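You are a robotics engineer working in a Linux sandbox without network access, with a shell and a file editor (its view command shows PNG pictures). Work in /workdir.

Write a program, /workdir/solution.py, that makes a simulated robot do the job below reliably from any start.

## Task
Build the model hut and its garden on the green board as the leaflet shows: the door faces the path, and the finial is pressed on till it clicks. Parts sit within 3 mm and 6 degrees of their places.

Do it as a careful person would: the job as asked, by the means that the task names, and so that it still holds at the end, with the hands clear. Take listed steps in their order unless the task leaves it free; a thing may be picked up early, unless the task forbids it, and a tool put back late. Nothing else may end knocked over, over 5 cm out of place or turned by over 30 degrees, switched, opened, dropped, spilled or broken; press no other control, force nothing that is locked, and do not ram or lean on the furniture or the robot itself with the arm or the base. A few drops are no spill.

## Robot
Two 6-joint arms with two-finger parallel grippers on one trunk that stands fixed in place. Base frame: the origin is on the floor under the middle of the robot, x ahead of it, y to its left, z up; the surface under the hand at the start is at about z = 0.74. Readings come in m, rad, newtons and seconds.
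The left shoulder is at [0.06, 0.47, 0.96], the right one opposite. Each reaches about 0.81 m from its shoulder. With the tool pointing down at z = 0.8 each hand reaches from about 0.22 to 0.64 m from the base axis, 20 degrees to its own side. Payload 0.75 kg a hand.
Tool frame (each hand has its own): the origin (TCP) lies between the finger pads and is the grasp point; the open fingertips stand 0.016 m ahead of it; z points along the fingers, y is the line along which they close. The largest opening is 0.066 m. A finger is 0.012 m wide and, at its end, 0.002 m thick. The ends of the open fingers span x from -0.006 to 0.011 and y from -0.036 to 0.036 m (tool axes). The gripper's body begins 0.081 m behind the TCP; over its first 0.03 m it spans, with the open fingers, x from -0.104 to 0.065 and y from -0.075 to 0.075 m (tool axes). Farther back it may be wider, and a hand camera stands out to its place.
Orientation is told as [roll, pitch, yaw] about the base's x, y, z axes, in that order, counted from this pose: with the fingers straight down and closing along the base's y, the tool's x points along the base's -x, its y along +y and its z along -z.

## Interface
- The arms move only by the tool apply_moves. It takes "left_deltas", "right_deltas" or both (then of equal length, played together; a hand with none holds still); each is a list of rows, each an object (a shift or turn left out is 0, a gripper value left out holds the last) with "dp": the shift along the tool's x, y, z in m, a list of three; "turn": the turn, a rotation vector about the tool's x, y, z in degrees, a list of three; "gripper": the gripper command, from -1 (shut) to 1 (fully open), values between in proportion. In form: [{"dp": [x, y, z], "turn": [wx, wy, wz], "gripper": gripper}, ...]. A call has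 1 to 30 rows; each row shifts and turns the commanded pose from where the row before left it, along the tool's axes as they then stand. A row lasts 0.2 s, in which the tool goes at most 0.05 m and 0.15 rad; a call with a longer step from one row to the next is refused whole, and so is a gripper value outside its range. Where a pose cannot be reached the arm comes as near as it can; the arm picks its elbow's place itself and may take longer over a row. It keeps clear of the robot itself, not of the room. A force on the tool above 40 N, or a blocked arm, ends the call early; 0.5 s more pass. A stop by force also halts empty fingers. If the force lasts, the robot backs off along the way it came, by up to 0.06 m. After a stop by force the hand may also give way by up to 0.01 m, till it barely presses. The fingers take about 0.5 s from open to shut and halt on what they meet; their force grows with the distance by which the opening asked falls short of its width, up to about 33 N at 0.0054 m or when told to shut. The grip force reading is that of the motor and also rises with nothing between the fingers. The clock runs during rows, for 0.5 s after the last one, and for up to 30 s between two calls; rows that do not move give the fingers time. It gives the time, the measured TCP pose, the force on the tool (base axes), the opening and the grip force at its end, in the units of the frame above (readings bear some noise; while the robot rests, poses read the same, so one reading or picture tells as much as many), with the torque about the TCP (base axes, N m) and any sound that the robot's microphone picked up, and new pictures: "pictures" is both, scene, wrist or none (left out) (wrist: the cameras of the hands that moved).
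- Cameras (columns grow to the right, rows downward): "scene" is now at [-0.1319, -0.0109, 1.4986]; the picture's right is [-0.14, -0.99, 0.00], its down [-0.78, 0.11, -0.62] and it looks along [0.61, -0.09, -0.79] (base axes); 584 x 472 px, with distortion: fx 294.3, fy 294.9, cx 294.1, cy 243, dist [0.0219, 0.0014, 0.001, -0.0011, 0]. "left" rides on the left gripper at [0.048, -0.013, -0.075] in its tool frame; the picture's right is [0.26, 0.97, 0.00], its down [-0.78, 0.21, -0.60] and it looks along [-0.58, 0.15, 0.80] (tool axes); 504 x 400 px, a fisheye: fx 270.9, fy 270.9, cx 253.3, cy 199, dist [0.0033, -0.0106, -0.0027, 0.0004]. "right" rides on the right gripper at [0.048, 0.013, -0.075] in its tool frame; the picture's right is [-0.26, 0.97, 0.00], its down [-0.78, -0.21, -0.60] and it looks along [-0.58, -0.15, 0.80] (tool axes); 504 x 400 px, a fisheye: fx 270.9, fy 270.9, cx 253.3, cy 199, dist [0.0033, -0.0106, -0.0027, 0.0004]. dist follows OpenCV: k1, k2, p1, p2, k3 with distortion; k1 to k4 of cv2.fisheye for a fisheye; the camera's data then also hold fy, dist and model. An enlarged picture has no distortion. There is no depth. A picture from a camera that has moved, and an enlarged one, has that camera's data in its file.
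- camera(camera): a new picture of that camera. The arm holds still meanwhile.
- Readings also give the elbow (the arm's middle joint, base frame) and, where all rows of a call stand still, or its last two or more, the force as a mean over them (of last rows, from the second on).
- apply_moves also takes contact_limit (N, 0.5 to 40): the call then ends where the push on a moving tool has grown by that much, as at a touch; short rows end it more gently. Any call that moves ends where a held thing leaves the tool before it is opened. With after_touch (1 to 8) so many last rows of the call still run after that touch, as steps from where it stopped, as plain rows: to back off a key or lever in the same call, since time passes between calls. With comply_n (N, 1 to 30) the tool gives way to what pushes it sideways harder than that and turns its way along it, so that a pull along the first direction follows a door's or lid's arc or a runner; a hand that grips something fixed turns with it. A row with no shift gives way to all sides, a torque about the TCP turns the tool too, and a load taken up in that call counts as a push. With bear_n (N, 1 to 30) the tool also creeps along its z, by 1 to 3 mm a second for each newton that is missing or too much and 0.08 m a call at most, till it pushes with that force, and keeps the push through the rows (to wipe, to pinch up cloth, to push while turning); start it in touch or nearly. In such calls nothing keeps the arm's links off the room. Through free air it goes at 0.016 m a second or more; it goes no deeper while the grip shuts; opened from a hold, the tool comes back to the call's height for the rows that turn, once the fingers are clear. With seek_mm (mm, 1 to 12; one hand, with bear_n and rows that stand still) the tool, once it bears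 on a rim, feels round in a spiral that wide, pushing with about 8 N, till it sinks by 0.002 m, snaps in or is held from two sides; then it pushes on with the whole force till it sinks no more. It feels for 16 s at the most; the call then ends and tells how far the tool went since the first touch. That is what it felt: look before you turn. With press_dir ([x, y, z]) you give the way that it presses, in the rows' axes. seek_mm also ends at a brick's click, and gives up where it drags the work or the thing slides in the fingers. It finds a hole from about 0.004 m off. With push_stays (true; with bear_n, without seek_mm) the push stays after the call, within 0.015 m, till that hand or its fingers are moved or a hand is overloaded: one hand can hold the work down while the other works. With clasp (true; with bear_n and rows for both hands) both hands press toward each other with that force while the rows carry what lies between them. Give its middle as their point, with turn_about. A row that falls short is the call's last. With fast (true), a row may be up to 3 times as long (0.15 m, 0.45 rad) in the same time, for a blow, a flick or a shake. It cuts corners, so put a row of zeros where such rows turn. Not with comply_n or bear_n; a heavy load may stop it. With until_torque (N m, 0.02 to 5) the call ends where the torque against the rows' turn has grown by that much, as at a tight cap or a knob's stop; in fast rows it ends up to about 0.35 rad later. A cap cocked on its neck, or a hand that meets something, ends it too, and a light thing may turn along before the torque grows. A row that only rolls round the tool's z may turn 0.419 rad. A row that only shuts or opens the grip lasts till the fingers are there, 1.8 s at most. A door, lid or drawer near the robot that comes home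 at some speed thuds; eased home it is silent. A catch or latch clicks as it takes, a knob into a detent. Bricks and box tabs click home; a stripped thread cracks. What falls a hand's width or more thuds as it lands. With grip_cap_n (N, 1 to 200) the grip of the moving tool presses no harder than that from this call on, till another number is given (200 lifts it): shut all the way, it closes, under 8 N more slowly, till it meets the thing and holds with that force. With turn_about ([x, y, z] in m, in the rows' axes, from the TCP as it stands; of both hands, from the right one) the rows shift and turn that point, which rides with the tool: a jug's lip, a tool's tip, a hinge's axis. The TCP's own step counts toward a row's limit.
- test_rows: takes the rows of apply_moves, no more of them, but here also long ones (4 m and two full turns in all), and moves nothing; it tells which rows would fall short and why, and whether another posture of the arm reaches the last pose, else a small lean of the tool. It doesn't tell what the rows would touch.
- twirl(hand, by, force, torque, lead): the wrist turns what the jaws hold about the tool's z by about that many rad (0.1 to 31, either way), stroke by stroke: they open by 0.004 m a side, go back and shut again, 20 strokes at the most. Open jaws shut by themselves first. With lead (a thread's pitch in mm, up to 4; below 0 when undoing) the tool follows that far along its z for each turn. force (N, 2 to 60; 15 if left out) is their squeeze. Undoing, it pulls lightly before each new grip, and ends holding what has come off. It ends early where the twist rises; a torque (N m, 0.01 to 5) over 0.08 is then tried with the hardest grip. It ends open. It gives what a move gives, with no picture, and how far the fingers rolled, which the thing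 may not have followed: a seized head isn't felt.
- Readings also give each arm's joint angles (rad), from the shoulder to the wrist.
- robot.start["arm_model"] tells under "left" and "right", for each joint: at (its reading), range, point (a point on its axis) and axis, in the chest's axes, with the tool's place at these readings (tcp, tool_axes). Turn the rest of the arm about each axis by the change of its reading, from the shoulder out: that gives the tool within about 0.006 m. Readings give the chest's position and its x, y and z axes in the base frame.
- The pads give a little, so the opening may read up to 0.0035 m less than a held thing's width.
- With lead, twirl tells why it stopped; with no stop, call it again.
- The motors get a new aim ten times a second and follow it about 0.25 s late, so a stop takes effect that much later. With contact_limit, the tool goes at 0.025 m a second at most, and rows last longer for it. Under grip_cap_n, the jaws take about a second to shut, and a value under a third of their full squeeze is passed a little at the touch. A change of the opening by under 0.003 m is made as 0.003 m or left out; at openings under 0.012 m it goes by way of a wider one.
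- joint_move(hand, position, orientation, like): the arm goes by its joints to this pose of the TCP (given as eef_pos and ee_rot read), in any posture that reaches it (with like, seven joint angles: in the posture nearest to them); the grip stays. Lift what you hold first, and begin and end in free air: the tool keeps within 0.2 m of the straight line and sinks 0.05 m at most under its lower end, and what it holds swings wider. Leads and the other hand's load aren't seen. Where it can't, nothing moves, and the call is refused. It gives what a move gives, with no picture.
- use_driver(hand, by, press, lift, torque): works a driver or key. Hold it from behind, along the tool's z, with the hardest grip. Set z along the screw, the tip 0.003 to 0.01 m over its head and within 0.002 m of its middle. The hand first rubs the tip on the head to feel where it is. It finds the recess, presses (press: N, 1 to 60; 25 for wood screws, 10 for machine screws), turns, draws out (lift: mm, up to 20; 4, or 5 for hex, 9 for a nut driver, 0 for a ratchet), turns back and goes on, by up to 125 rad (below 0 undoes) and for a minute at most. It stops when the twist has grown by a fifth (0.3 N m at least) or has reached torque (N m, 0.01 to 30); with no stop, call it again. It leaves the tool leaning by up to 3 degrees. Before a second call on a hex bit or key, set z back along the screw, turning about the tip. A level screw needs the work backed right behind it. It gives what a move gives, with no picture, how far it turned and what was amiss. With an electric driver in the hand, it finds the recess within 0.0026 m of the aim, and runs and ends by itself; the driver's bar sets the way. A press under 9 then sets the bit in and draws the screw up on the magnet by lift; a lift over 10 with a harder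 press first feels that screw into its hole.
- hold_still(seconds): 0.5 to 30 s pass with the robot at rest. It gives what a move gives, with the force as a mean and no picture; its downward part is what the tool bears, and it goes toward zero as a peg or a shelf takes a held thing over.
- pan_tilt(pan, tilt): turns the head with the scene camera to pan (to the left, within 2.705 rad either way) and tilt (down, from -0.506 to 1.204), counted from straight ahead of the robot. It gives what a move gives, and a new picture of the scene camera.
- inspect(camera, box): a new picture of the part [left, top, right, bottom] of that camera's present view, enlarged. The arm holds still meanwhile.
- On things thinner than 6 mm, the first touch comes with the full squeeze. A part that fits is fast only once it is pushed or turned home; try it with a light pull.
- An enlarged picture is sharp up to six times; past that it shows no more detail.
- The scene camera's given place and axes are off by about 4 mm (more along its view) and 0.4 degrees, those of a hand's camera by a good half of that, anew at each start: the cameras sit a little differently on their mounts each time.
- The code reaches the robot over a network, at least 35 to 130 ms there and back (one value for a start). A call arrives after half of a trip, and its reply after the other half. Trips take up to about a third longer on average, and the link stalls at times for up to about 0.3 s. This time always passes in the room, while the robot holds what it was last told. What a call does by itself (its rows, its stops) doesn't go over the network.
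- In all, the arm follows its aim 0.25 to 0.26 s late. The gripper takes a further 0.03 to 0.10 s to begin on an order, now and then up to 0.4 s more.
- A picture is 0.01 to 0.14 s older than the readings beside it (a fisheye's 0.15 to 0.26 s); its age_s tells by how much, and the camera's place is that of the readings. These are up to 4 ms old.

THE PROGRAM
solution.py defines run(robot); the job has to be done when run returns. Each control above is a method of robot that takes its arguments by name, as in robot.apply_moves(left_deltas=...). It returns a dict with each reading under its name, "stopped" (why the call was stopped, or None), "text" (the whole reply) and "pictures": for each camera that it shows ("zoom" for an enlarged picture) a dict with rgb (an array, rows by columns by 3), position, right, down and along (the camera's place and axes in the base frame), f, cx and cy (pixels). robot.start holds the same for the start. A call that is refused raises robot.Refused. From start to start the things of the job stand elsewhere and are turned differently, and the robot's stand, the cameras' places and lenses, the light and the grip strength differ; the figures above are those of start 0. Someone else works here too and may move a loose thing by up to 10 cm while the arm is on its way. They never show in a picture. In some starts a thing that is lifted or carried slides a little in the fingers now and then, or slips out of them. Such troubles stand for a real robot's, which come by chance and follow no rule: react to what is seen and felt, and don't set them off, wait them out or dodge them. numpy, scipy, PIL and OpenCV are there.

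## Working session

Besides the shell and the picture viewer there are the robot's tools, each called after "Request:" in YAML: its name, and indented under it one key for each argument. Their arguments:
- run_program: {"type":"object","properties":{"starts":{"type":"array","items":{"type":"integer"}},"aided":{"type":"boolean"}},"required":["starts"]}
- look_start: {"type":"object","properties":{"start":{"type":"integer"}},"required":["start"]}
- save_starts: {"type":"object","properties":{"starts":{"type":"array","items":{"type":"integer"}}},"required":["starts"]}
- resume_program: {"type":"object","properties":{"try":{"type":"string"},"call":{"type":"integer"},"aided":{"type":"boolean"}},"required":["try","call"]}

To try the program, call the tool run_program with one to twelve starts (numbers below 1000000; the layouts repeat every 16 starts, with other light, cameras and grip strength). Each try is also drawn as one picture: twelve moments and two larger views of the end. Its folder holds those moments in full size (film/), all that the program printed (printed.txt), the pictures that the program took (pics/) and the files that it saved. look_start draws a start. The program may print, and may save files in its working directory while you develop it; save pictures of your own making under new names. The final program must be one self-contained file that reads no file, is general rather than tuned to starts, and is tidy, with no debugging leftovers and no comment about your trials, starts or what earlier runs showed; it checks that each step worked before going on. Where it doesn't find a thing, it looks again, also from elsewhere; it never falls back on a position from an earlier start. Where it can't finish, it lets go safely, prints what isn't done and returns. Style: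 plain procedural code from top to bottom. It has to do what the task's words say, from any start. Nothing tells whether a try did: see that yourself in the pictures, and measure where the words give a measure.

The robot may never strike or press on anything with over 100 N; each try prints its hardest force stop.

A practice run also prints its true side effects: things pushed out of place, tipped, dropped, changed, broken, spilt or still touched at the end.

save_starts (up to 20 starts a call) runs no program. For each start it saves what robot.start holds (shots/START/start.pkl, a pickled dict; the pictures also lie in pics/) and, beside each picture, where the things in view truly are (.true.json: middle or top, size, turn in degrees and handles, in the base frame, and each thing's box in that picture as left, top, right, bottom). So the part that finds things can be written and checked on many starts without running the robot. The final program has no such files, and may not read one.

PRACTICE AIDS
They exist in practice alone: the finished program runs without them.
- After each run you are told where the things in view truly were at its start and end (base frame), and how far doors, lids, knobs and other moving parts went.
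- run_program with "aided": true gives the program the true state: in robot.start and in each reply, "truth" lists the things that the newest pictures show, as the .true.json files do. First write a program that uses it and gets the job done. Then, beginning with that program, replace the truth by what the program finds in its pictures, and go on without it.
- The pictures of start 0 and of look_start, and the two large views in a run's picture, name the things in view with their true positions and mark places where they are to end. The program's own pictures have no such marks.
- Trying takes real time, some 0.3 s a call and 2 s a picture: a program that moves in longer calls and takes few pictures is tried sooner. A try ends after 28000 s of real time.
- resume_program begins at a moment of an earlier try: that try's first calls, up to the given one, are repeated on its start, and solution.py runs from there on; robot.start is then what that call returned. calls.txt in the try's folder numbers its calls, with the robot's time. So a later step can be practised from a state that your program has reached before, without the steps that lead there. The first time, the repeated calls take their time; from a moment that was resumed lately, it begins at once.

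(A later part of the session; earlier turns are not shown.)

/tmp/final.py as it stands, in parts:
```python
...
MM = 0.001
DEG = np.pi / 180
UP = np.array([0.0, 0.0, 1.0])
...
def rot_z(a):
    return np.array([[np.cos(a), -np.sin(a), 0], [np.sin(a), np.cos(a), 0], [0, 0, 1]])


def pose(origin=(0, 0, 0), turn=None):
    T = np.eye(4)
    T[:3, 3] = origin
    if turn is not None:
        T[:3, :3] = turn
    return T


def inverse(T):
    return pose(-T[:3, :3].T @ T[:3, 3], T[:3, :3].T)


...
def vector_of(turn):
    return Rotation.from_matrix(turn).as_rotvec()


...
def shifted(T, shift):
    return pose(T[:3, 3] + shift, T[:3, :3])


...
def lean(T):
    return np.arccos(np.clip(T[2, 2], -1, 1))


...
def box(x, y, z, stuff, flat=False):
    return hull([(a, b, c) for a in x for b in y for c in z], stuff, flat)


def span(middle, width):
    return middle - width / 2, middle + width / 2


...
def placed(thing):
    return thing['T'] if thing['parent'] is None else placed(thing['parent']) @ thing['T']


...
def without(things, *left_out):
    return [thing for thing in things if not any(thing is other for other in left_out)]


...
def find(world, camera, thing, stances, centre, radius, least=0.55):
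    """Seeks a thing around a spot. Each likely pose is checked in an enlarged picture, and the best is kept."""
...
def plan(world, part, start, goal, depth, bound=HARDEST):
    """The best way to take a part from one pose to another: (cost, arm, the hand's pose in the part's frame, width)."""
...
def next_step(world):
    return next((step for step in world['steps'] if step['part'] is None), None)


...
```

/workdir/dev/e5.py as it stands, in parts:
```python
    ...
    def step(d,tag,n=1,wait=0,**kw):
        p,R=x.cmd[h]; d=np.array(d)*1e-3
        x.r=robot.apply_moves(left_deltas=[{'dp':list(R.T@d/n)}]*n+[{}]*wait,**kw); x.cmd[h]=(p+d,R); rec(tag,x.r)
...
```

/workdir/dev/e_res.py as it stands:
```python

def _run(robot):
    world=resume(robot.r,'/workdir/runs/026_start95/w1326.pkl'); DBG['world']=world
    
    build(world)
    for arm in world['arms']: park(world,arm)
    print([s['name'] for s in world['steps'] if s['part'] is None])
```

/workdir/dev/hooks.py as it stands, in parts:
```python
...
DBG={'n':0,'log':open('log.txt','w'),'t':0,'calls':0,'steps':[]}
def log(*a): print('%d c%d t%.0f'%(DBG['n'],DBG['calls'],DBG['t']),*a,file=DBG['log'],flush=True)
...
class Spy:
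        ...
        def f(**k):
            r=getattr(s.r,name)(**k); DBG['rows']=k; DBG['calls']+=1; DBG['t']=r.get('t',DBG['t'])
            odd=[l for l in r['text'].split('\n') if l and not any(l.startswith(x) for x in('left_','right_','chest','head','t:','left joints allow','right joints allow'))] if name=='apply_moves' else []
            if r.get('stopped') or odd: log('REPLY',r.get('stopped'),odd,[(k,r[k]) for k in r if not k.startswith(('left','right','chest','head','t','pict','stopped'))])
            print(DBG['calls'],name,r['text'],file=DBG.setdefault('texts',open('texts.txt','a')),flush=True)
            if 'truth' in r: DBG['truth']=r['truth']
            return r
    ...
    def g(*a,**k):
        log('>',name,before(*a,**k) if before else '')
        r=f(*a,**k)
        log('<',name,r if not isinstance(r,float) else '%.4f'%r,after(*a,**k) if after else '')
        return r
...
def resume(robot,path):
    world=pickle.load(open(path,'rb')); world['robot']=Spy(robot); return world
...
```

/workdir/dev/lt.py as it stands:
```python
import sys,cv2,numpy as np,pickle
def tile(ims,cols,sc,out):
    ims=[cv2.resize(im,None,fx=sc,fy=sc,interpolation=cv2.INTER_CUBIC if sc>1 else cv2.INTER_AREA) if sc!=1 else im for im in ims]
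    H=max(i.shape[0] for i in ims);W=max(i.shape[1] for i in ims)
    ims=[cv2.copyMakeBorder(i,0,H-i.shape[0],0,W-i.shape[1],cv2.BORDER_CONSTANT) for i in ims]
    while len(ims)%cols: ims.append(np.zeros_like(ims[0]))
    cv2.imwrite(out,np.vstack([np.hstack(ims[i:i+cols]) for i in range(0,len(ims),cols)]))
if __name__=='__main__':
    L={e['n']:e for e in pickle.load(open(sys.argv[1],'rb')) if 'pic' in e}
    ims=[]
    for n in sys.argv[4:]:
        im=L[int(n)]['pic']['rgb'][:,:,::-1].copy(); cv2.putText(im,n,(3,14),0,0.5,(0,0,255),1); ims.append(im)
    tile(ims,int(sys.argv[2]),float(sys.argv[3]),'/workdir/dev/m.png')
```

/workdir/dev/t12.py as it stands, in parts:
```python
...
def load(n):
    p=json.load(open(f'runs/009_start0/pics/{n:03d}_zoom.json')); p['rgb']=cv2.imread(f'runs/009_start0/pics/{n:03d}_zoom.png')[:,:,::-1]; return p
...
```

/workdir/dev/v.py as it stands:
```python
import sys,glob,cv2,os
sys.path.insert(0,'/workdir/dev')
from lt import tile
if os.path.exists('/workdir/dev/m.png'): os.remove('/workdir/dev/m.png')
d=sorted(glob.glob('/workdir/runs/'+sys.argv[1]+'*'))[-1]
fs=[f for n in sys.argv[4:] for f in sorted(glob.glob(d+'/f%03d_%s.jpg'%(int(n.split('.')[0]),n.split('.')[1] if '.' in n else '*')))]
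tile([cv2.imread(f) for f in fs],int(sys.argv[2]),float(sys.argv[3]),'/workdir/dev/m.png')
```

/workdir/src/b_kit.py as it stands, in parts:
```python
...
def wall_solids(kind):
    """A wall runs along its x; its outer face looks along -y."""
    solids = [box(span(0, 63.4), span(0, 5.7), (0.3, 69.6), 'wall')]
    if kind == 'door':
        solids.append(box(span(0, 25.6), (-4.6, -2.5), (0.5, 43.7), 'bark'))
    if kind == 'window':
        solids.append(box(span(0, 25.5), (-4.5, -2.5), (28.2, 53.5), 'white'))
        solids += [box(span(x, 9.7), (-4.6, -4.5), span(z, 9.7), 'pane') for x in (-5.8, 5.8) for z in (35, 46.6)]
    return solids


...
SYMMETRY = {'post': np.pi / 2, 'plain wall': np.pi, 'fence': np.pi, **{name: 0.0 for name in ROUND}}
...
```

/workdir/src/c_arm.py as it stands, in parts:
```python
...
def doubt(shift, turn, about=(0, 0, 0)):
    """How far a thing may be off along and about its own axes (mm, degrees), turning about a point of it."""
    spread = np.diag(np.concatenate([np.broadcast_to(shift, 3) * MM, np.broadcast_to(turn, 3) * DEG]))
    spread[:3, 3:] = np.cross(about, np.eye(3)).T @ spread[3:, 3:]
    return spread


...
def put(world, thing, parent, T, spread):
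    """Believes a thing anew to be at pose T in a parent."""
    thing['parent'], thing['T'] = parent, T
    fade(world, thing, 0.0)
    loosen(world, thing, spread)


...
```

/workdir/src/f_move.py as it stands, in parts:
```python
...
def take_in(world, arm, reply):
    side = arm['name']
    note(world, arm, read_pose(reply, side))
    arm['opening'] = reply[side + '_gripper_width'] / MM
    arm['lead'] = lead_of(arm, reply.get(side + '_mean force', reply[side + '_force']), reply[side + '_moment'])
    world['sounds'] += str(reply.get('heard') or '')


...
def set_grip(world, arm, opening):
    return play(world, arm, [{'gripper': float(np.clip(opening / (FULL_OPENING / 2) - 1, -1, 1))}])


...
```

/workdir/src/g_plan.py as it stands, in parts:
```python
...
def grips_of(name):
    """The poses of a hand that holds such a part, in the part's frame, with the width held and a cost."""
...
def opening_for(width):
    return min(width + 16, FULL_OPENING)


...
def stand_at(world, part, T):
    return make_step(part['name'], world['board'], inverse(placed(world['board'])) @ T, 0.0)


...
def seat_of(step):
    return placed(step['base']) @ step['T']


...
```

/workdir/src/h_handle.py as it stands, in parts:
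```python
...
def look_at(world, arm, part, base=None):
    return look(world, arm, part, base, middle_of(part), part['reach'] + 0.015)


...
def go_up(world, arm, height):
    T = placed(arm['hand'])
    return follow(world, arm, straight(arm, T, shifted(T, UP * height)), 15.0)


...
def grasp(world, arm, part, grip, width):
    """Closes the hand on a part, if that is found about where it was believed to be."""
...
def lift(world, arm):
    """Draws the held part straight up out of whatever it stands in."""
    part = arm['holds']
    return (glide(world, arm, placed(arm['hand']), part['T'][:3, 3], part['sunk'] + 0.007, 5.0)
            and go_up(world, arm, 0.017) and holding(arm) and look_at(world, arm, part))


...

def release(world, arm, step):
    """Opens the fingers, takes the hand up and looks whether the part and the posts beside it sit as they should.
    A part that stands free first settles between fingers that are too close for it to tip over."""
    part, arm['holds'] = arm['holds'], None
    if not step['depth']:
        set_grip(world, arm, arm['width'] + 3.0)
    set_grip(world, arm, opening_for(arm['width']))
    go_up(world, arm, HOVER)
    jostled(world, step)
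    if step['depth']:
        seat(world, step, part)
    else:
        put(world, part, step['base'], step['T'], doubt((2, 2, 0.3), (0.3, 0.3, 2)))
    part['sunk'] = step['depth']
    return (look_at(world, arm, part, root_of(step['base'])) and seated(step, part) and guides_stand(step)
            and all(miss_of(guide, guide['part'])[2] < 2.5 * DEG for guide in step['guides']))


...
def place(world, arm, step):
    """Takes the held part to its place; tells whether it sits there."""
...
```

Request:
resume_program:
  try: "034_start2000"
  call: 809

```text
start 2000: the program ran to its end; ended at 1102 s after 5 calls; force stops 0; side effects: hut wall b is still touched; picture: runs/035_start2000/film.png
truly, at the start (base frame, m): green garden board middle [0.44, -0.047, 0.75], turned -86.0 degrees; grooved corner post middle [0.52, 0.345, 0.784], turned -90.0 degrees; grooved corner post middle [0.52, 0.285, 0.784], turned -90.0 degrees; grooved corner post middle [0.52, 0.225, 0.784], turned -90.0 degrees; grooved corner post middle [0.52, 0.165, 0.784], turned -90.0 degrees; plain wall panel middle [0.455, 0.2, 0.779], turned -90.0 degrees; window wall panel middle [0.39, 0.31, 0.779], turned -90.0 degrees; window wall panel middle [0.455, 0.31, 0.779], turned -90.0 degrees; door wall panel middle [0.39, 0.2, 0.779], turned -90.0 degrees; large roof tier middle [0.476, -0.301, 0.765], turned -83.0 degrees; medium roof tier middle [0.312, -0.317, 0.761], turned -83.0 degrees; small roof tier middle [0.296, -0.456, 0.763], turned -83.0 degrees; tree trunk middle [0.538, -0.434, 0.791], turned -83.0 degrees; wide tree crown middle [0.406, -0.452, 0.756], turned -83.0 degrees; small tree crown middle [0.482, -0.441, 0.758], turned -83.0 degrees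; rain barrel middle [0.27, 0.31, 0.765], turned -90.0 degrees
truly, at the end (base frame, m): green garden board middle [0.44, -0.047, 0.75], turned -86.0 degrees; grooved corner post middle [0.427, 0.025, 0.79], turned -87.0 degrees; grooved corner post middle [0.503, 0.03, 0.79], turned 3.0 degrees; grooved corner post middle [0.432, -0.051, 0.79], turned -86.0 degrees; grooved corner post middle [0.508, -0.046, 0.79], turned -176.0 degrees; plain wall panel middle [0.454, 0.2, 0.779], turned -90.0 degrees; window wall panel middle [0.389, 0.31, 0.779], turned -90.0 degrees; window wall panel middle [0.27, 0.017, 0.775], turned 180.0 degrees; door wall panel middle [0.43, -0.012, 0.795], turned -86.0 degrees; large roof tier middle [0.476, -0.301, 0.765], turned -83.0 degrees; medium roof tier middle [0.312, -0.317, 0.761], turned -83.0 degrees; small roof tier middle [0.296, -0.456, 0.763], turned -83.0 degrees; tree trunk middle [0.538, -0.434, 0.791], turned -83.0 degrees; wide tree crown middle [0.406, -0.452, 0.756], turned -83.0 degrees; small tree crown middle [0.482, -0.441, 0.758], turned -83.0 degrees; rain barrel middle [0.269, 0.31, 0.765], turned -90.0 degrees
```

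```bash
cd /workdir && python3 dev/v.py 035_start2000 4 0.8 1.0 2.0 3.0 4.0
```

```text
(no output)
```

View /workdir/dev/m.png

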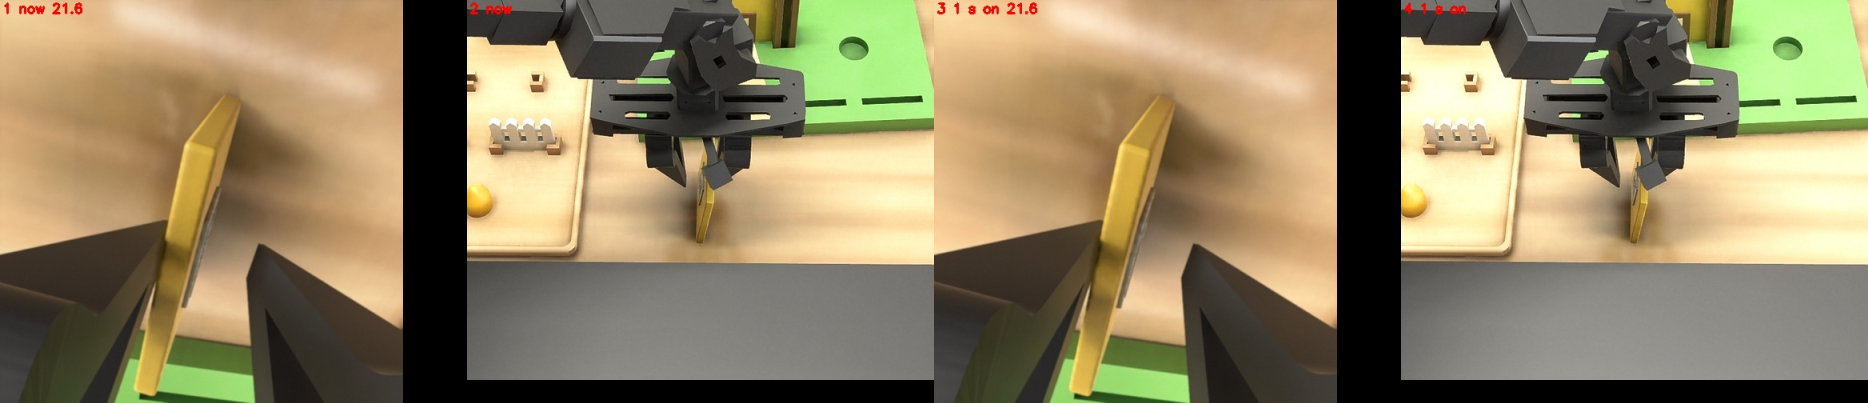

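```bash
cd /workdir && python3 - <<'E'
def sub(f,a,b):
    s=open('src/'+f).read()
    assert s.count(a)==1,(f,a,s.count(a))
    open('src/'+f,'w').write(s.replace(a,b))
sub('h_handle.py','''def release(world, arm, step):
    """Opens the fingers, takes the hand up and looks whether the part and the posts beside it sit as they should.
    A part that stands free first settles between fingers that are too close for it to tip over."""
    part, arm['holds'] = arm['holds'], None
    if not step['depth']:
        set_grip(world, arm, arm['width'] + 3.0)
    set_grip(world, arm, opening_for(arm['width']))
''','''def steady(world, arm, step, part):
    """A thin part that is to stand free may tip against a finger. The fingers close in and open till it is upright."""
    for narrow in [arm['width'] + 3.0, 0.0] * 3:
        put(world, part, step['base'], step['T'], doubt((1.5, 1.5, 0.3), (3, 3, 1.5)))
        if look_at(world, arm, part) and lean(placed(part)) < 3 * DEG:
            return
        set_grip(world, arm, narrow)
        set_grip(world, arm, opening_for(arm['width']))


def release(world, arm, step):
    """Opens the fingers, takes the hand up and looks whether the part and the posts beside it sit as they should."""
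    part, arm['holds'] = arm['holds'], None
    set_grip(world, arm, opening_for(arm['width']))
    if not step['depth']:
        steady(world, arm, step, part)
''')
E
cat > dev/e_rel.py <<'E'
def steady(world, arm, step, part):
    out=[]
    for k,narrow in enumerate([arm['width'] + 3.0, 0.0] * 4):
        put(world, part, step['base'], step['T'], doubt((1.5, 1.5, 0.3), (3, 3, 1.5)))
        ok=look_at(world, arm, part); l=vector_of((inverse(seat_of(step))@placed(part))[:3,:3])/DEG
        out.append('%s%.1f(%.2f,%+.1f)'%('' if ok else 'F',l[0],part['share'],(inverse(placed(arm['hand']))@placed(part))[1,3]/MM))
        if ok and lean(placed(part)) < 3 * DEG and k>=2: break
        set_grip(world, arm, narrow)
        set_grip(world, arm, opening_for(arm['width']))
    print(DBG['n'],*out)
def run(robot):
    world=resume(robot,'/workdir/runs/031_start2000/w364.pkl')
    arm=world['arms'][0]; take_in(world,arm,robot.start)
    part=[p for p in world['parts'] if p['name']=='window wall'][0]
    arm['width']=6
    steady(world,arm,stand_at(world,part,pose((0.262,-0.005,0.74),rot_z(np.pi))),part)
    go_up(world,arm,0.035)
    look_at(world,arm,part)
    grip=[g for g,w,c in grips_of('window wall') if abs(g[2,0])<0.01 and (placed(part)@g)[0,0]<0][0]
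    for k in range(24):
        if not (grasp(world,arm,part,grip,6) and lift(world,arm)): print('grasp fail',k); break
        st=stand_at(world,part,shifted(pose((0.275,0.02*(k%3-1),0.74),rot_z(np.pi+0.3*(k%2))),-UP*0.0004*(k%4)))
        if not place(world,arm,st): print('fell',k); break
E
dev/mk.sh dev/e_rel.py
```

```text
(no output)
```

Request:
resume_program:
  try: "031_start2000"
  call: 401

```text
start 2000: the program ran to its end; ended at 2056 s after 1328 calls; force stops 0; side effects: none; picture: runs/036_start2000/film.png
truly, at the start (base frame, m): green garden board middle [0.44, -0.047, 0.75], turned -86.0 degrees; grooved corner post middle [0.52, 0.345, 0.784], turned -90.0 degrees; grooved corner post middle [0.52, 0.285, 0.784], turned -90.0 degrees; grooved corner post middle [0.52, 0.225, 0.784], turned -90.0 degrees; grooved corner post middle [0.52, 0.165, 0.784], turned -90.0 degrees; plain wall panel middle [0.455, 0.2, 0.779], turned -90.0 degrees; window wall panel middle [0.39, 0.31, 0.779], turned -90.0 degrees; window wall panel middle [0.455, 0.31, 0.779], turned -90.0 degrees; door wall panel middle [0.39, 0.2, 0.779], turned -90.0 degrees; large roof tier middle [0.476, -0.301, 0.765], turned -83.0 degrees; medium roof tier middle [0.312, -0.317, 0.761], turned -83.0 degrees; small roof tier middle [0.296, -0.456, 0.763], turned -83.0 degrees; tree trunk middle [0.538, -0.434, 0.791], turned -83.0 degrees; wide tree crown middle [0.406, -0.452, 0.756], turned -83.0 degrees; small tree crown middle [0.482, -0.441, 0.758], turned -83.0 degrees; rain barrel middle [0.27, 0.31, 0.765], turned -90.0 degrees
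truly, at the end (base frame, m): green garden board middle [0.44, -0.047, 0.75], turned -86.0 degrees; grooved corner post middle [0.427, 0.025, 0.79], turned -87.0 degrees; grooved corner post middle [0.503, 0.03, 0.79], turned 3.0 degrees; grooved corner post middle [0.432, -0.051, 0.79], turned -86.0 degrees; grooved corner post middle [0.508, -0.046, 0.79], turned -176.0 degrees; plain wall panel middle [0.454, 0.2, 0.779], turned -90.0 degrees; window wall panel middle [0.389, 0.31, 0.779], turned -90.0 degrees; window wall panel middle [0.27, 0.021, 0.775], turned -163.0 degrees; door wall panel middle [0.43, -0.012, 0.795], turned -86.0 degrees; large roof tier middle [0.476, -0.301, 0.765], turned -83.0 degrees; medium roof tier middle [0.312, -0.317, 0.761], turned -83.0 degrees; small roof tier middle [0.296, -0.456, 0.763], turned -83.0 degrees; tree trunk middle [0.538, -0.434, 0.791], turned -83.0 degrees; wide tree crown middle [0.406, -0.452, 0.756], turned -83.0 degrees; small tree crown middle [0.482, -0.441, 0.758], turned -83.0 degrees; rain barrel middle [0.269, 0.31, 0.765], turned -90.0 degrees
11 7.3(0.84,-0.5) -5.1(0.74,-2.2) -6.2(0.81,-1.4) -5.1(0.60,-2.0) -2.3(0.52,+3.6)
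35 -2.5(0.55,+3.0) -2.5(0.56,+2.2) -2.5(0.56,+2.5)
55 -6.2(0.72,-1.3) -1.6(0.58,+0.8) -2.0(0.57,+2.6)
73 -2.5(0.59,+4.4) 6.0(0.79,+0.9) -2.2(0.56,+3.4)
93 -2.3(0.60,+2.9) -5.1(0.75,-2.2) -1.2(0.60,+0.2)
111 -2.1(0.52,+2.4) -2.3(0.52,+3.2) 2.6(0.83,+0.4)
127 0.2(0.77,+1.0) -2.3(0.57,+3.9) -2.6(0.60,+4.9)
145 -2.6(0.59,+2.9) -2.5(0.58,+2.1) 0.2(0.75,+0.8)
165 -2.2(0.58,+3.2) -2.4(0.60,+3.8) -2.4(0.57,+3.4)
185 6.0(0.84,+0.4) -2.3(0.60,+3.4) -2.5(0.59,+3.7)
201 0.1(0.82,-0.2) 0.1(0.81,+0.3) 0.1(0.80,+0.1)
220 -2.5(0.57,+3.0) -2.6(0.59,+3.4) -2.5(0.57,+3.4)
238 -2.2(0.59,+3.0) -1.5(0.59,+1.0) -1.1(0.62,-0.1)
258 0.1(0.76,+0.1) 0.1(0.59,+0.6) 0.1(0.75,+0.3)
278 -5.4(0.72,-1.8) -1.3(0.60,-0.5) -1.2(0.59,+1.3)
300 -2.5(0.57,+3.2) -2.4(0.56,+3.7) -2.4(0.58,+3.4)
320 0.2(0.57,+0.3) 0.2(0.57,-0.2) 0.3(0.75,-0.0)
336 0.1(0.75,+0.6) 6.8(0.83,-0.3) -2.0(0.57,+2.7)
358 -6.4(0.46,-1.6) -2.6(0.58,+2.6) -2.7(0.60,+3.2)
380 -2.4(0.53,+3.3) -2.4(0.50,+3.3) -2.2(0.54,+2.7)
399 -2.5(0.59,+3.2) -1.6(0.59,+1.9) 7.2(0.84,-0.4) 0.3(0.76,-0.8)
423 -2.0(0.58,+2.3) -2.1(0.58,+2.5) -2.0(0.55,+2.2)
445 0.2(0.54,+0.0) -1.9(0.54,+1.4) -2.1(0.54,+2.8)
465 -1.6(0.57,+1.7) -2.8(0.78,-0.8) -0.9(0.59,-0.3)
489 -7.0(0.77,-0.2) -5.5(0.78,-2.0) -1.4(0.61,+2.2)
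```

```bash
cd /workdir && grep -E "< place" runs/031_start2005/log.txt | sed -n 5,7p | cut -c1-60; n=$(grep -E "< place" runs/031_start2005/log.txt | sed -n 5p | cut -d' ' -f1); m=$(grep -E "< place" runs/031_start2005/log.txt | sed -n 6p | cut -d' ' -f1);  k=$(grep -E "< place" runs/031_start2005/log.txt | sed -n 7p | cut -d' ' -f1); python3 dev/v.py 031_start2005 3 1.0 $n.1 $n.2 $m.1 $m.2 $k.1 $k.2
```

```text
78 c307 t502 < place True [0.1 0.2 0.2]
88 c372 t583 < place True [0.4 0.1 0.7]
98 c444 t678 < place True [0.1 -0.0 0.3]
```

View /workdir/dev/m.png

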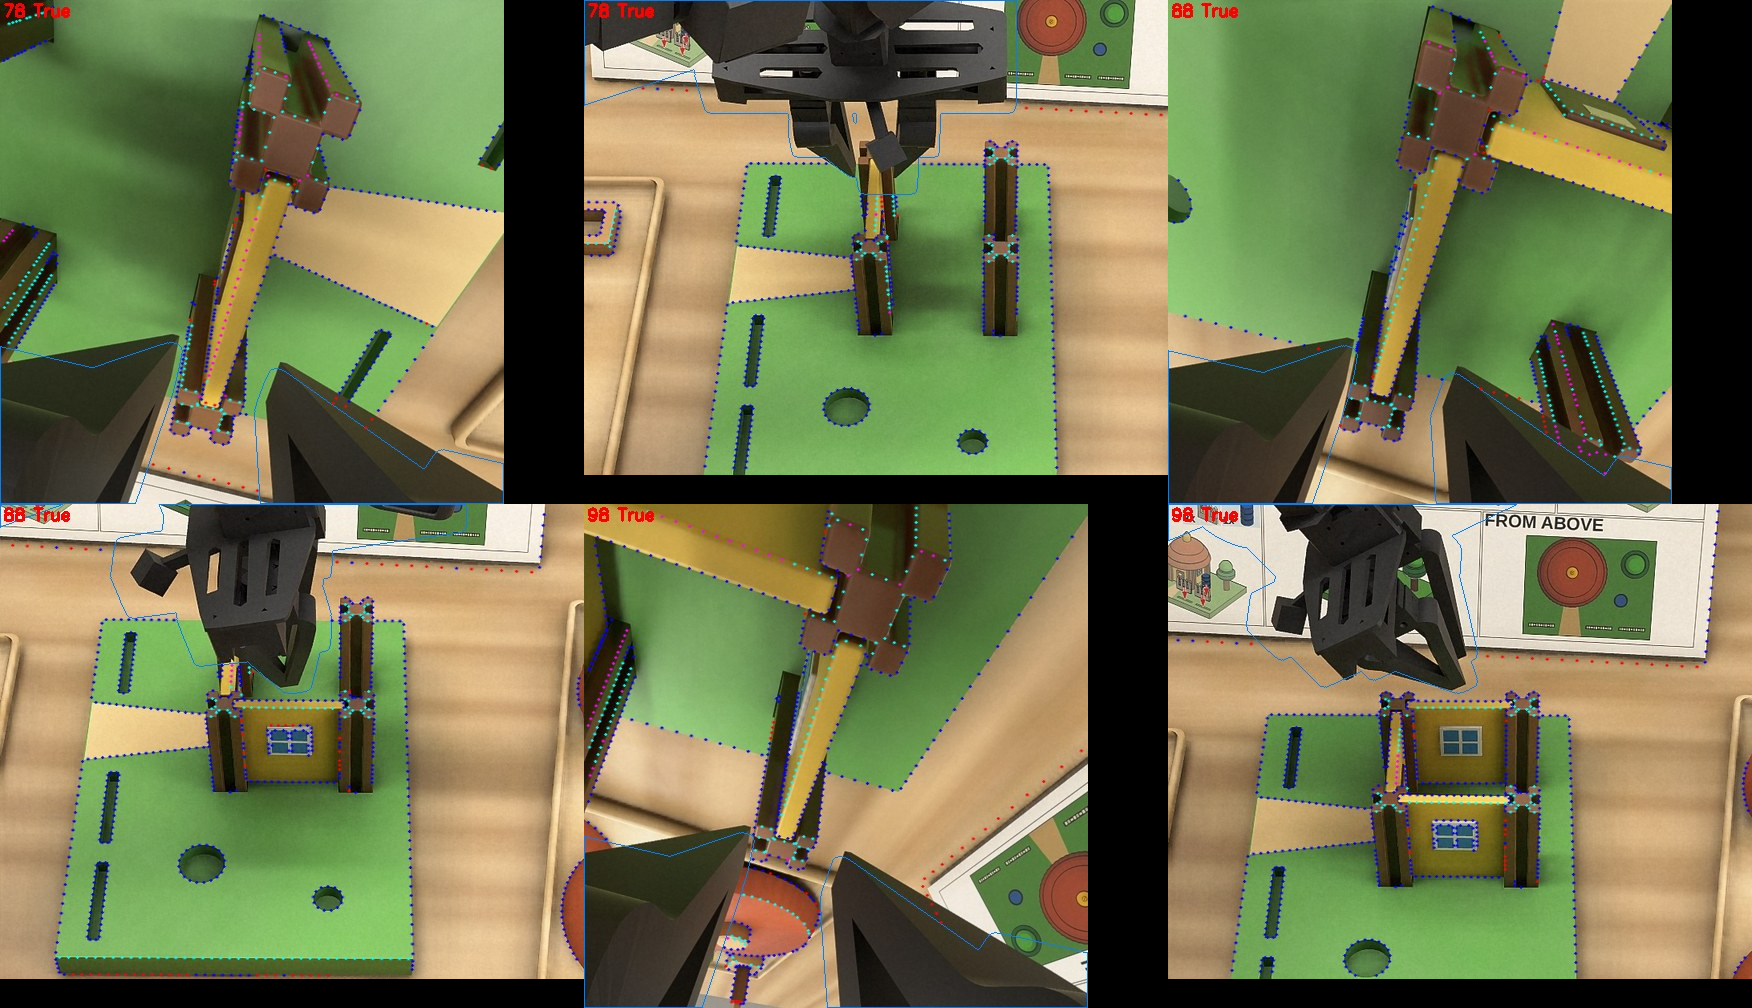

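```bash
cd /workdir && python3 - <<'E'
def sub(f,a,b):
    s=open('src/'+f).read()
    assert s.count(a)==1,(f,a,s.count(a))
    open('src/'+f,'w').write(s.replace(a,b))
sub('b_kit.py','''    """A wall runs along its x; its outer face looks along -y."""
''','''    """A wall runs along its x; its door or window shows on both faces."""
''')
sub('b_kit.py',"box(span(0, 25.6), (-4.6, -2.5), (0.5, 43.7), 'bark')","box(span(0, 25.6), span(0, 9.2), (0.5, 43.7), 'bark')")
sub('b_kit.py',"box(span(0, 25.5), (-4.5, -2.5), (28.2, 53.5), 'white')","box(span(0, 25.5), span(0, 9.0), (28.2, 53.5), 'white')")
sub('b_kit.py',"box(span(x, 9.7), (-4.6, -4.5), span(z, 9.7), 'pane')","box(span(x, 9.7), span(0, 9.2), span(z, 9.7), 'pane')")
E
cat src/[a-z]_*.py > /tmp/final.py; cat > /tmp/t2.py <<'E'
import pickle,sys,glob,re
exec(open('/tmp/final.py').read())
for d in sorted(glob.glob('/workdir/runs/03[01]_*')):
    L=open(d+'/log.txt').read()
    for m in re.finditer(r'c(\d+) t\d+ DUMP (\w+ wall)\n',L):
        rest=L[m.end():]; nxt=rest.find('DUMP')
        if ' via' not in rest[:nxt]: continue
        w=pickle.load(open(d+'/w%s.pkl'%m.group(1),'rb'))
        st=next_step(w); parts=[p for p in without(w['parts'],*[s['part'] for s in w['steps']]) if p['name']==st['name']]
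        out=[]
        for sym in (False,True):
            if sym: SYMMETRY.update({'window wall':np.pi,'door wall':np.pi})
            else: [SYMMETRY.pop(k,None) for k in('window wall','door wall')]
            out.append([round(plan(w,p,placed(p),seat_of(st),st['depth'],300)[0],1) for p in parts])
        print(d[-14:],st['name'],seat_of(st)[:2,3].round(3),out)
E
python3 /tmp/t2.py
```

```text
/030_start1097 window wall [ 0.434 -0.081] [[np.float64(4.4), np.float64(2.3)], [np.float64(2.3), np.float64(2.3)]]
/030_start1098 door wall [ 0.393 -0.039] [[np.float64(18.3)], [np.float64(7.0)]]
/030_start1101 window wall [ 0.427 -0.092] [[np.float64(83.2), np.float64(83.3)], [np.float64(83.2), np.float64(83.2)]]
ns/030_start93 window wall [ 0.427 -0.092] [[np.float64(102.9), np.float64(102.9)], [np.float64(102.8), np.float64(102.9)]]
/031_start2000 window wall [ 0.476 -0.049] [[np.float64(4.3), np.float64(4.3)], [np.float64(4.3), np.float64(4.3)]]
/031_start2006 plain wall [ 0.484 -0.031] [[np.float64(2.9)], [np.float64(2.9)]]
/031_start2009 window wall [ 0.434 -0.08 ] [[np.float64(4.4), np.float64(2.3)], [np.float64(2.2), np.float64(2.3)]]
```

```bash
cd /workdir; wc -l src/*.py; cat dev/mk.sh; cat dev/res.sh; ls dev | head -100
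```

```text
   209 src/a_geom.py
   122 src/b_kit.py
   219 src/c_arm.py
   404 src/d_see.py
   136 src/e_find.py
   207 src/f_move.py
   182 src/g_plan.py
   371 src/h_handle.py
   116 src/i_recover.py
   151 src/j_board.py
    88 src/z_run.py
  2205 total
#!/bin/bash
# mk.sh [experiment file]: sources + hooks + experiment
cd /workdir; cat src/[a-z]_*.py dev/hooks.py $1 > solution.py; python3 -m py_compile solution.py
#!/bin/bash
# res.sh try call [extra python run before build]
cd /workdir; cat > dev/e_res.py <<F

def _run(robot):
    world=resume(robot.r,'/workdir/runs/$1/w$2.pkl'); DBG['world']=world
    $3
    build(world)
    for arm in world['arms']: park(world,arm)
    print([s['name'] for s in world['steps'] if s['part'] is None])
F
dev/mk.sh dev/e_res.py
a1.py
a10.py
a11.py
a12.py
a13.py
a2.py
a3.py
a4.py
a5.py
a6.py
a7.py
a8.py
a9.py
ba.py
c1.py
dv.py
e10.py
e11.py
e12.py
e13.py
e14.py
e15.py
e16.py
e2.py
e3.py
e4.py
e5.py
e6.py
e7.py
e8.py
e9.py
e_rel.py
e_res.py
hooks.py
lint.py
lt.py
m.png
m10.png
m2.png
m8.png
mk.sh
mont.py
p1.py
p2.py
p3.py
p4.py
p5.py
p6.py
p7.py
par1.pkl
poses.pkl
prof.py
r1.py
r2.py
r3.py
res.sh
s.py
t1.py
t10.py
t11.py
t12.py
t2.py
t20.py
t3.py
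t4.py
t5.py
t6.py
t7.py
t8.py
t9.py
tile.py
v.py
xlib.py
```

```bash
cd /workdir; cat src/a_geom.py src/b_kit.py
```

```text
"""Builds the model hut and its garden with two soft arms, guided by their cameras."""
from itertools import islice, product

import cv2
import numpy as np
from scipy.linalg import block_diag
from scipy.spatial import ConvexHull
from scipy.spatial.transform import Rotation

MM = 0.001
DEG = np.pi / 180
UP = np.array([0.0, 0.0, 1.0])
TABLE_Z = 0.74


# ---------------------------------------------------------------- poses

def rot_x(a):
    return np.array([[1, 0, 0], [0, np.cos(a), -np.sin(a)], [0, np.sin(a), np.cos(a)]])


def rot_y(a):
    return np.array([[np.cos(a), 0, np.sin(a)], [0, 1, 0], [-np.sin(a), 0, np.cos(a)]])


def rot_z(a):
    return np.array([[np.cos(a), -np.sin(a), 0], [np.sin(a), np.cos(a), 0], [0, 0, 1]])


def pose(origin=(0, 0, 0), turn=None):
    T = np.eye(4)
    T[:3, 3] = origin
    if turn is not None:
        T[:3, :3] = turn
    return T


def inverse(T):
    return pose(-T[:3, :3].T @ T[:3, 3], T[:3, :3].T)


def carry(T, points):
    return np.asarray(points) @ T[:3, :3].T + T[:3, 3]


def turn_of(vector):
    return cv2.Rodrigues(np.asarray(vector, float))[0]


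def vector_of(turn):
    return Rotation.from_matrix(turn).as_rotvec()


def step_pose(step):
    return pose(step[:3], turn_of(step[3:]))


def step_of(T):
    return np.concatenate([T[:3, 3], vector_of(T[:3, :3])])


def adjoint(T):
    """Turns a small step along a pose's own axes into the shift and turn that it gives the room's origin."""
    R = T[:3, :3]
    return np.block([[R, np.cross(T[:3, 3], R.T).T], [np.zeros((3, 3)), R]])


def shifted(T, shift):
    return pose(T[:3, 3] + shift, T[:3, :3])


def heading(T):
    return np.arctan2(T[1, 0], T[0, 0])


def lean(T):
    return np.arccos(np.clip(T[2, 2], -1, 1))


def wrapped(angle, period=2 * np.pi):
    return (angle + period / 2) % period - period / 2


def length(v):
    return np.linalg.norm(v, axis=-1)


def unit(v):
    return v / (length(v)[..., None] + 1e-12)


# ---------------------------------------------------------------- solids (sizes in mm)

def hull(corners, stuff, flat=False):
    """A convex solid. A flat one is a mark on a face: a hole, a path."""
    corners = np.array(corners, float) * MM
    planes = []
    for plane in ConvexHull(corners).equations:
        if not any(np.allclose(plane, other, atol=1e-6) for other in planes):
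            planes.append(plane)
    planes = np.array(planes)
    on = np.abs(corners @ planes[:, :3].T + planes[:, 3]) < 1e-7
    edges = []
    for i in range(len(planes)):
        for j in range(i):
            ends = corners[on[:, i] & on[:, j]]
            if len(ends) == 2 and (not flat or max(planes[i, 2], planes[j, 2]) > 0.99):
                edges.append([ends[0], ends[1], planes[i, :3], planes[j, :3]])
    middle = corners.mean(0)
    return {'planes': planes[np.arange(8) % len(planes)], 'edges': np.array(edges), 'stuff': stuff, 'flat': flat,
            'corners': corners, 'middle': middle, 'reach': length(corners - middle).max()}


def box(x, y, z, stuff, flat=False):
    return hull([(a, b, c) for a in x for b in y for c in z], stuff, flat)


def span(middle, width):
    return middle - width / 2, middle + width / 2


def turned(profile, stuff, at=(0, 0), flat=False):
    """A round solid from its outline [(radius, height), ...], as a list of cone slices."""
    profile = np.array(profile, float) * MM
    at = np.array(at, float) * MM
    sides = unit(np.diff(profile, axis=0)[:, ::-1] * [1, -1])
    slices = []
    for i in range(len(sides)):
        (r0, z0), (r1, z1) = profile[i], profile[i + 1]
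        rings = [(r1, z1, sides[i], sides[i + 1] if i + 1 < len(sides) else np.array([0.0, 1.0]))]
        if i == 0 and not flat:
            rings.append((r0, z0, sides[0], np.array([0.0, -1.0])))
        slices.append({'cone': np.array([at[0], at[1], r0, z0, r1, z1]), 'rings': rings, 'side': sides[i],
                       'stuff': stuff, 'flat': flat, 'middle': np.array([at[0], at[1], (z0 + z1) / 2]),
                       'reach': np.hypot(max(r0, r1), (z1 - z0) / 2)})
    return slices


def skin_of(solids):
    """Points along the edges of the solids, for collision tests."""
    points = [np.zeros((0, 3))]
    for solid in solids:
        for a, b, _, _ in solid.get('edges', []):
            points.append(np.linspace(a, b, 2 + int(length(b - a) / (6 * MM))))
        if 'cone' in solid:
            x, y, r0, z0, r1, z1 = solid['cone']
            for r, z in np.linspace((r0, z0), (r1, z1), 2 + int((z1 - z0) / (12 * MM))):
                a = np.linspace(0, 2 * np.pi, 8 + int(r / MM), endpoint=False)
                points.append(np.column_stack([x + r * np.cos(a), y + r * np.sin(a), z + 0 * a]))
    return np.unique(np.concatenate(points).round(4), axis=0)


def shape(solids, bulk=None):
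    """What a thing looks like (solids) and the room that it takes (bulk)."""
    bulk = [solid for solid in solids if not solid['flat']] if bulk is None else bulk
    skin = skin_of(bulk)
    middle = (skin.min(0) + skin.max(0)) / 2
    return {'solids': solids, 'bulk': bulk, 'skin': skin, 'middle': middle, 'reach': length(skin - middle).max()}


def distance_to(solids, points):
    """The signed distance of the nearest of the points from the solids; it errs on the small side."""
    nearest = 9.0
    for solid in solids:
        if 'planes' in solid:
            away = (points @ solid['planes'][:, :3].T + solid['planes'][:, 3]).max(-1)
        else:
            x, y, r0, z0, _, z1 = solid['cone']
            side = (length(points[..., :2] - (x, y)) - r0) * solid['side'][0] + (points[..., 2] - z0) * solid['side'][1]
            away = np.maximum(side, np.maximum(z0 - points[..., 2], points[..., 2] - z1))
        nearest = min(nearest, away.min(initial=9.0))
    return nearest


def gap_between(one, other, T, enough):
    """The gap between two shapes, the first at pose T in the other's frame, as far as it is under enough."""
    if length(carry(T, one['middle']) - other['middle']) > one['reach'] + other['reach'] + enough:
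        return enough
    for a, b, step in ((one, other, T), (other, one, inverse(T))):
        points = carry(step, a['skin'])
        points = points[length(points - b['middle']) < b['reach'] + enough]
        if len(points):
            enough = min(enough, distance_to(b['bulk'], points))
    return enough


def body(name, form=None, T=None, parent=None):
    """A rigid thing; T is its pose in its parent, or in the room if it has none."""
    return {'name': name, **(form or {}), 'T': np.eye(4) if T is None else T, 'parent': parent}


def placed(thing):
    return thing['T'] if thing['parent'] is None else placed(thing['parent']) @ thing['T']


def middle_of(thing):
    return carry(placed(thing), thing['middle'])


def rides_on(thing, other):
    return thing is other or (thing['parent'] is not None and rides_on(thing['parent'], other))


def root_of(thing):
    return thing if thing['parent'] is None else root_of(thing['parent'])


def without(things, *left_out):
    return [thing for thing in things if not any(thing is other for other in left_out)]


# ---------------------------------------------------------------- the kit

COLOURS = {'table': (215, 180, 135), 'lawn': (145, 205, 115), 'hole': (73, 113, 57), 'path': (255, 240, 180),
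           'bark': (150, 105, 75), 'holder': (195, 150, 104), 'wall': (255, 215, 88), 'white': (245, 235, 215),
           'pane': (115, 155, 200), 'tile': (215, 115, 78), 'peg': (230, 185, 130), 'blue': (90, 130, 190),
           'gold': (235, 185, 75), 'fir': (85, 145, 88), 'leaf': (133, 212, 99), 'dark': (50, 48, 48),
           'shade': (15, 42, 20), 'paper': (250, 255, 255)}
STUFFS = list(COLOURS)

HUT = (-35.0, 30.0)
POST_HOLES = [(HUT[0] + a, HUT[1] + b) for a in (-38, 38) for b in (-38, 38)]
FENCE_SLOTS = [(-92.0, -80.0), (25.0, -80.0), (92.0, -80.0)]
TREE_HOLE = (90.0, 52.0)
BARREL_HOLE = (66.0, -22.0)
LAWN = 20.0


def board_solids():
    top = (LAWN, LAWN + 0.05)
    solids = [box(span(0, 260), span(0, 200), (1.5, LAWN), 'lawn')]
    solids += [box(span(x, 20.8), span(y, 20.8), top, 'hole', True) for x, y in POST_HOLES]
    solids += [box(span(x, 53), span(y, 6.8), top, 'hole', True) for x, y in FENCE_SLOTS]
    solids += turned([(8.4, z) for z in top], 'hole', TREE_HOLE, True)
    solids += turned([(13.4, z) for z in top], 'hole', BARREL_HOLE, True)
    path = [(-58, -99), (-11.4, -99), (-23.6, -10.7), (-45.8, -10.7)]
    return solids + [hull([(x, y, z) for x, y in path for z in top], 'path', True)]


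def post_solids():
    ridges = [box(span(x, 5.95), span(y, 5.95), (0.2, 79.9), 'bark') for x in (-6.8, 6.8) for y in (-6.8, 6.8)]
    return ridges + [box(span(0, 9.7), span(0, 9.7), (0.22, 79.88), 'bark')]


def wall_solids(kind):
    """A wall runs along its x; its door or window shows on both faces."""
    solids = [box(span(0, 63.4), span(0, 5.7), (0.3, 69.6), 'wall')]
    if kind == 'door':
        solids.append(box(span(0, 25.6), span(0, 9.2), (0.5, 43.7), 'bark'))
    if kind == 'window':
        solids.append(box(span(0, 25.5), span(0, 9.0), (28.2, 53.5), 'white'))
        solids += [box(span(x, 9.7), span(0, 9.2), span(z, 9.7), 'pane') for x in (-5.8, 5.8) for z in (35, 46.6)]
    return solids


def fence_solids():
    solids = [box(span(0, 51.4), span(0, 5.6), (0.2, 15.6), 'white'),
              box(span(0, 46), span(0, 3.9), (28.2, 32.8), 'white')]
    for x in (-21.3, -7.1, 7.1, 21.3):
        outline = [(x - 4.4, 15), (x + 4.4, 15), (x + 4.4, 39), (x, 43.7), (x - 4.4, 39)]
        solids.append(hull([(a, y, z) for a, z in outline for y in (-2.8, 2.8)], 'white'))
    return solids


def block(width, depth, height):
    return [box(span(0, width), span(0, depth), (0, height), 'dark')]


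SHAPES = {
    'post': shape(post_solids(), block(20, 20, 80)),
    'door wall': shape(wall_solids('door'), block(64, 6, 70)),
    'window wall': shape(wall_solids('window'), block(64, 6, 70)),
    'plain wall': shape(wall_solids('plain'), block(64, 6, 70)),
    'fence': shape(fence_solids(), block(52, 6, 44)),
    'barrel': shape(turned([(12, 0), (13, 1), (13, 40.6), (11.8, 41.8)], 'blue')),
    'finial': shape(turned([(12, 0), (11.9, 11.4), (11.1, 15), (6, 20), (4, 25), (1.5, 28.5), (0.4, 29.2)], 'gold')),
    'large roof': shape(turned([(32.5, 0), (34, 1.5), (34, 8.5)], 'peg') + turned([(70.3, 8.5), (63.7, 27.5)], 'tile')
                        + turned([(14, 27.5), (14, 40.2), (12.3, 41.8)], 'peg')),
    'medium roof': shape(turned([(64.2, 0), (49.3, 19.7)], 'tile')
                         + turned([(14, 19.7), (14, 32.2), (12.3, 33.8)], 'peg')),
    'small roof': shape(turned([(50.2, 0), (37.4, 12), (23, 20.5), (7, 24.3)], 'tile')
                        + turned([(7, 24.3), (7, 36.2), (5.4, 37.8)], 'peg')),
    'trunk': shape(turned([(7, 0), (8, 1), (8, 54.8)], 'bark') + turned([(4, 54.8), (4, 93.7), (3, 94.7)], 'peg')),
    'wide crown': shape(turned([(23.6, 0), (27.3, 6.7), (28.1, 15.2), (21, 23.7)], 'fir')
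                        + turned([(4.4, 23.7), (4.4, 23.75)], 'shade', flat=True)),
    'small crown': shape(turned([(16.8, 0), (20, 3.9), (20.2, 12), (15.9, 20), (11.6, 25), (2, 29)], 'leaf')),
}
WEIGHTS = {'large roof': 1.5, 'medium roof': 1.1, 'small roof': 0.5}  # in N

# How the kit is packed in its two trays.
RACK = ([('post', x, 125) for x in (-90, -30, 30, 90)]
        + [('window wall', -55, 60), ('plain wall', 55, 60), ('window wall', -55, -5), ('door wall', 55, -5)]
        + [('fence', x, -70) for x in (-83, 0, 83)] + [('barrel', -55, -125), ('finial', 50, -125)])
TRAY = [('trunk', 85, 135), ('large roof', -55, 90), ('medium roof', -60, -75), ('small roof', 76, -108),
        ('wide crown', 86, 2), ('small crown', 85, 78)]
TRAY_FLOOR = 4.0
TRAY_HALF = np.array([135.0, 170.0])
ROUND = [name for name, _, _ in TRAY] + ['barrel', 'finial']
SYMMETRY = {'post': np.pi / 2, 'plain wall': np.pi, 'fence': np.pi, **{name: 0.0 for name in ROUND}}


def tray_shape(holders):
    x, y = TRAY_HALF
    rims = [box(span(side * (x - 2.5), 5), (-y, y), (0, 12), 'table') for side in (-1, 1)]
    rims += [box((-x, x), span(side * (y - 2.5), 5), (0, 12), 'table') for side in (-1, 1)]
    return shape(holders, rims + [solid for solid in holders if not solid['flat']])


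def rack_solids():
    height = (TRAY_FLOOR, 15.8)
    solids = [box(span(0, 215.8), span(125, 35.8), height, 'holder')]
    solids += [box(span(x, 22), span(125, 22), (15.8, 15.85), 'bark', True) for kind, x, _ in RACK if kind == 'post']
    for kind, x, y in RACK:
        if 'wall' in kind or kind == 'fence':
            half = 26 if kind == 'fence' else 32
            for side in (-1, 1):
                solids.append(box(span(x + side * (half + 2.35), 3), span(y, 7.5), height, 'holder'))
                solids += [box(span(x + side * (half - 1.45), 10.6), span(y + face * 5.6, 3.7), height, 'holder')
                           for face in (-1, 1)]
    return solids


def stand_solids():
    _, x, y = TRAY[0]
    hole = turned([(9, 17.7), (9, 17.75)], 'bark', (x, y), True)
    return [box(span(x, 35.6), span(y, 35.6), (TRAY_FLOOR, 17.7), 'holder')] + hole


def leaflet_solids():
    """The leaflet leans back on its stand; its x runs along its foot."""
    return [hull([(x, y, z) for x in (-210, 210) for y, z in ((0, 2), (150, 258), (150, 0))], 'paper')]
```

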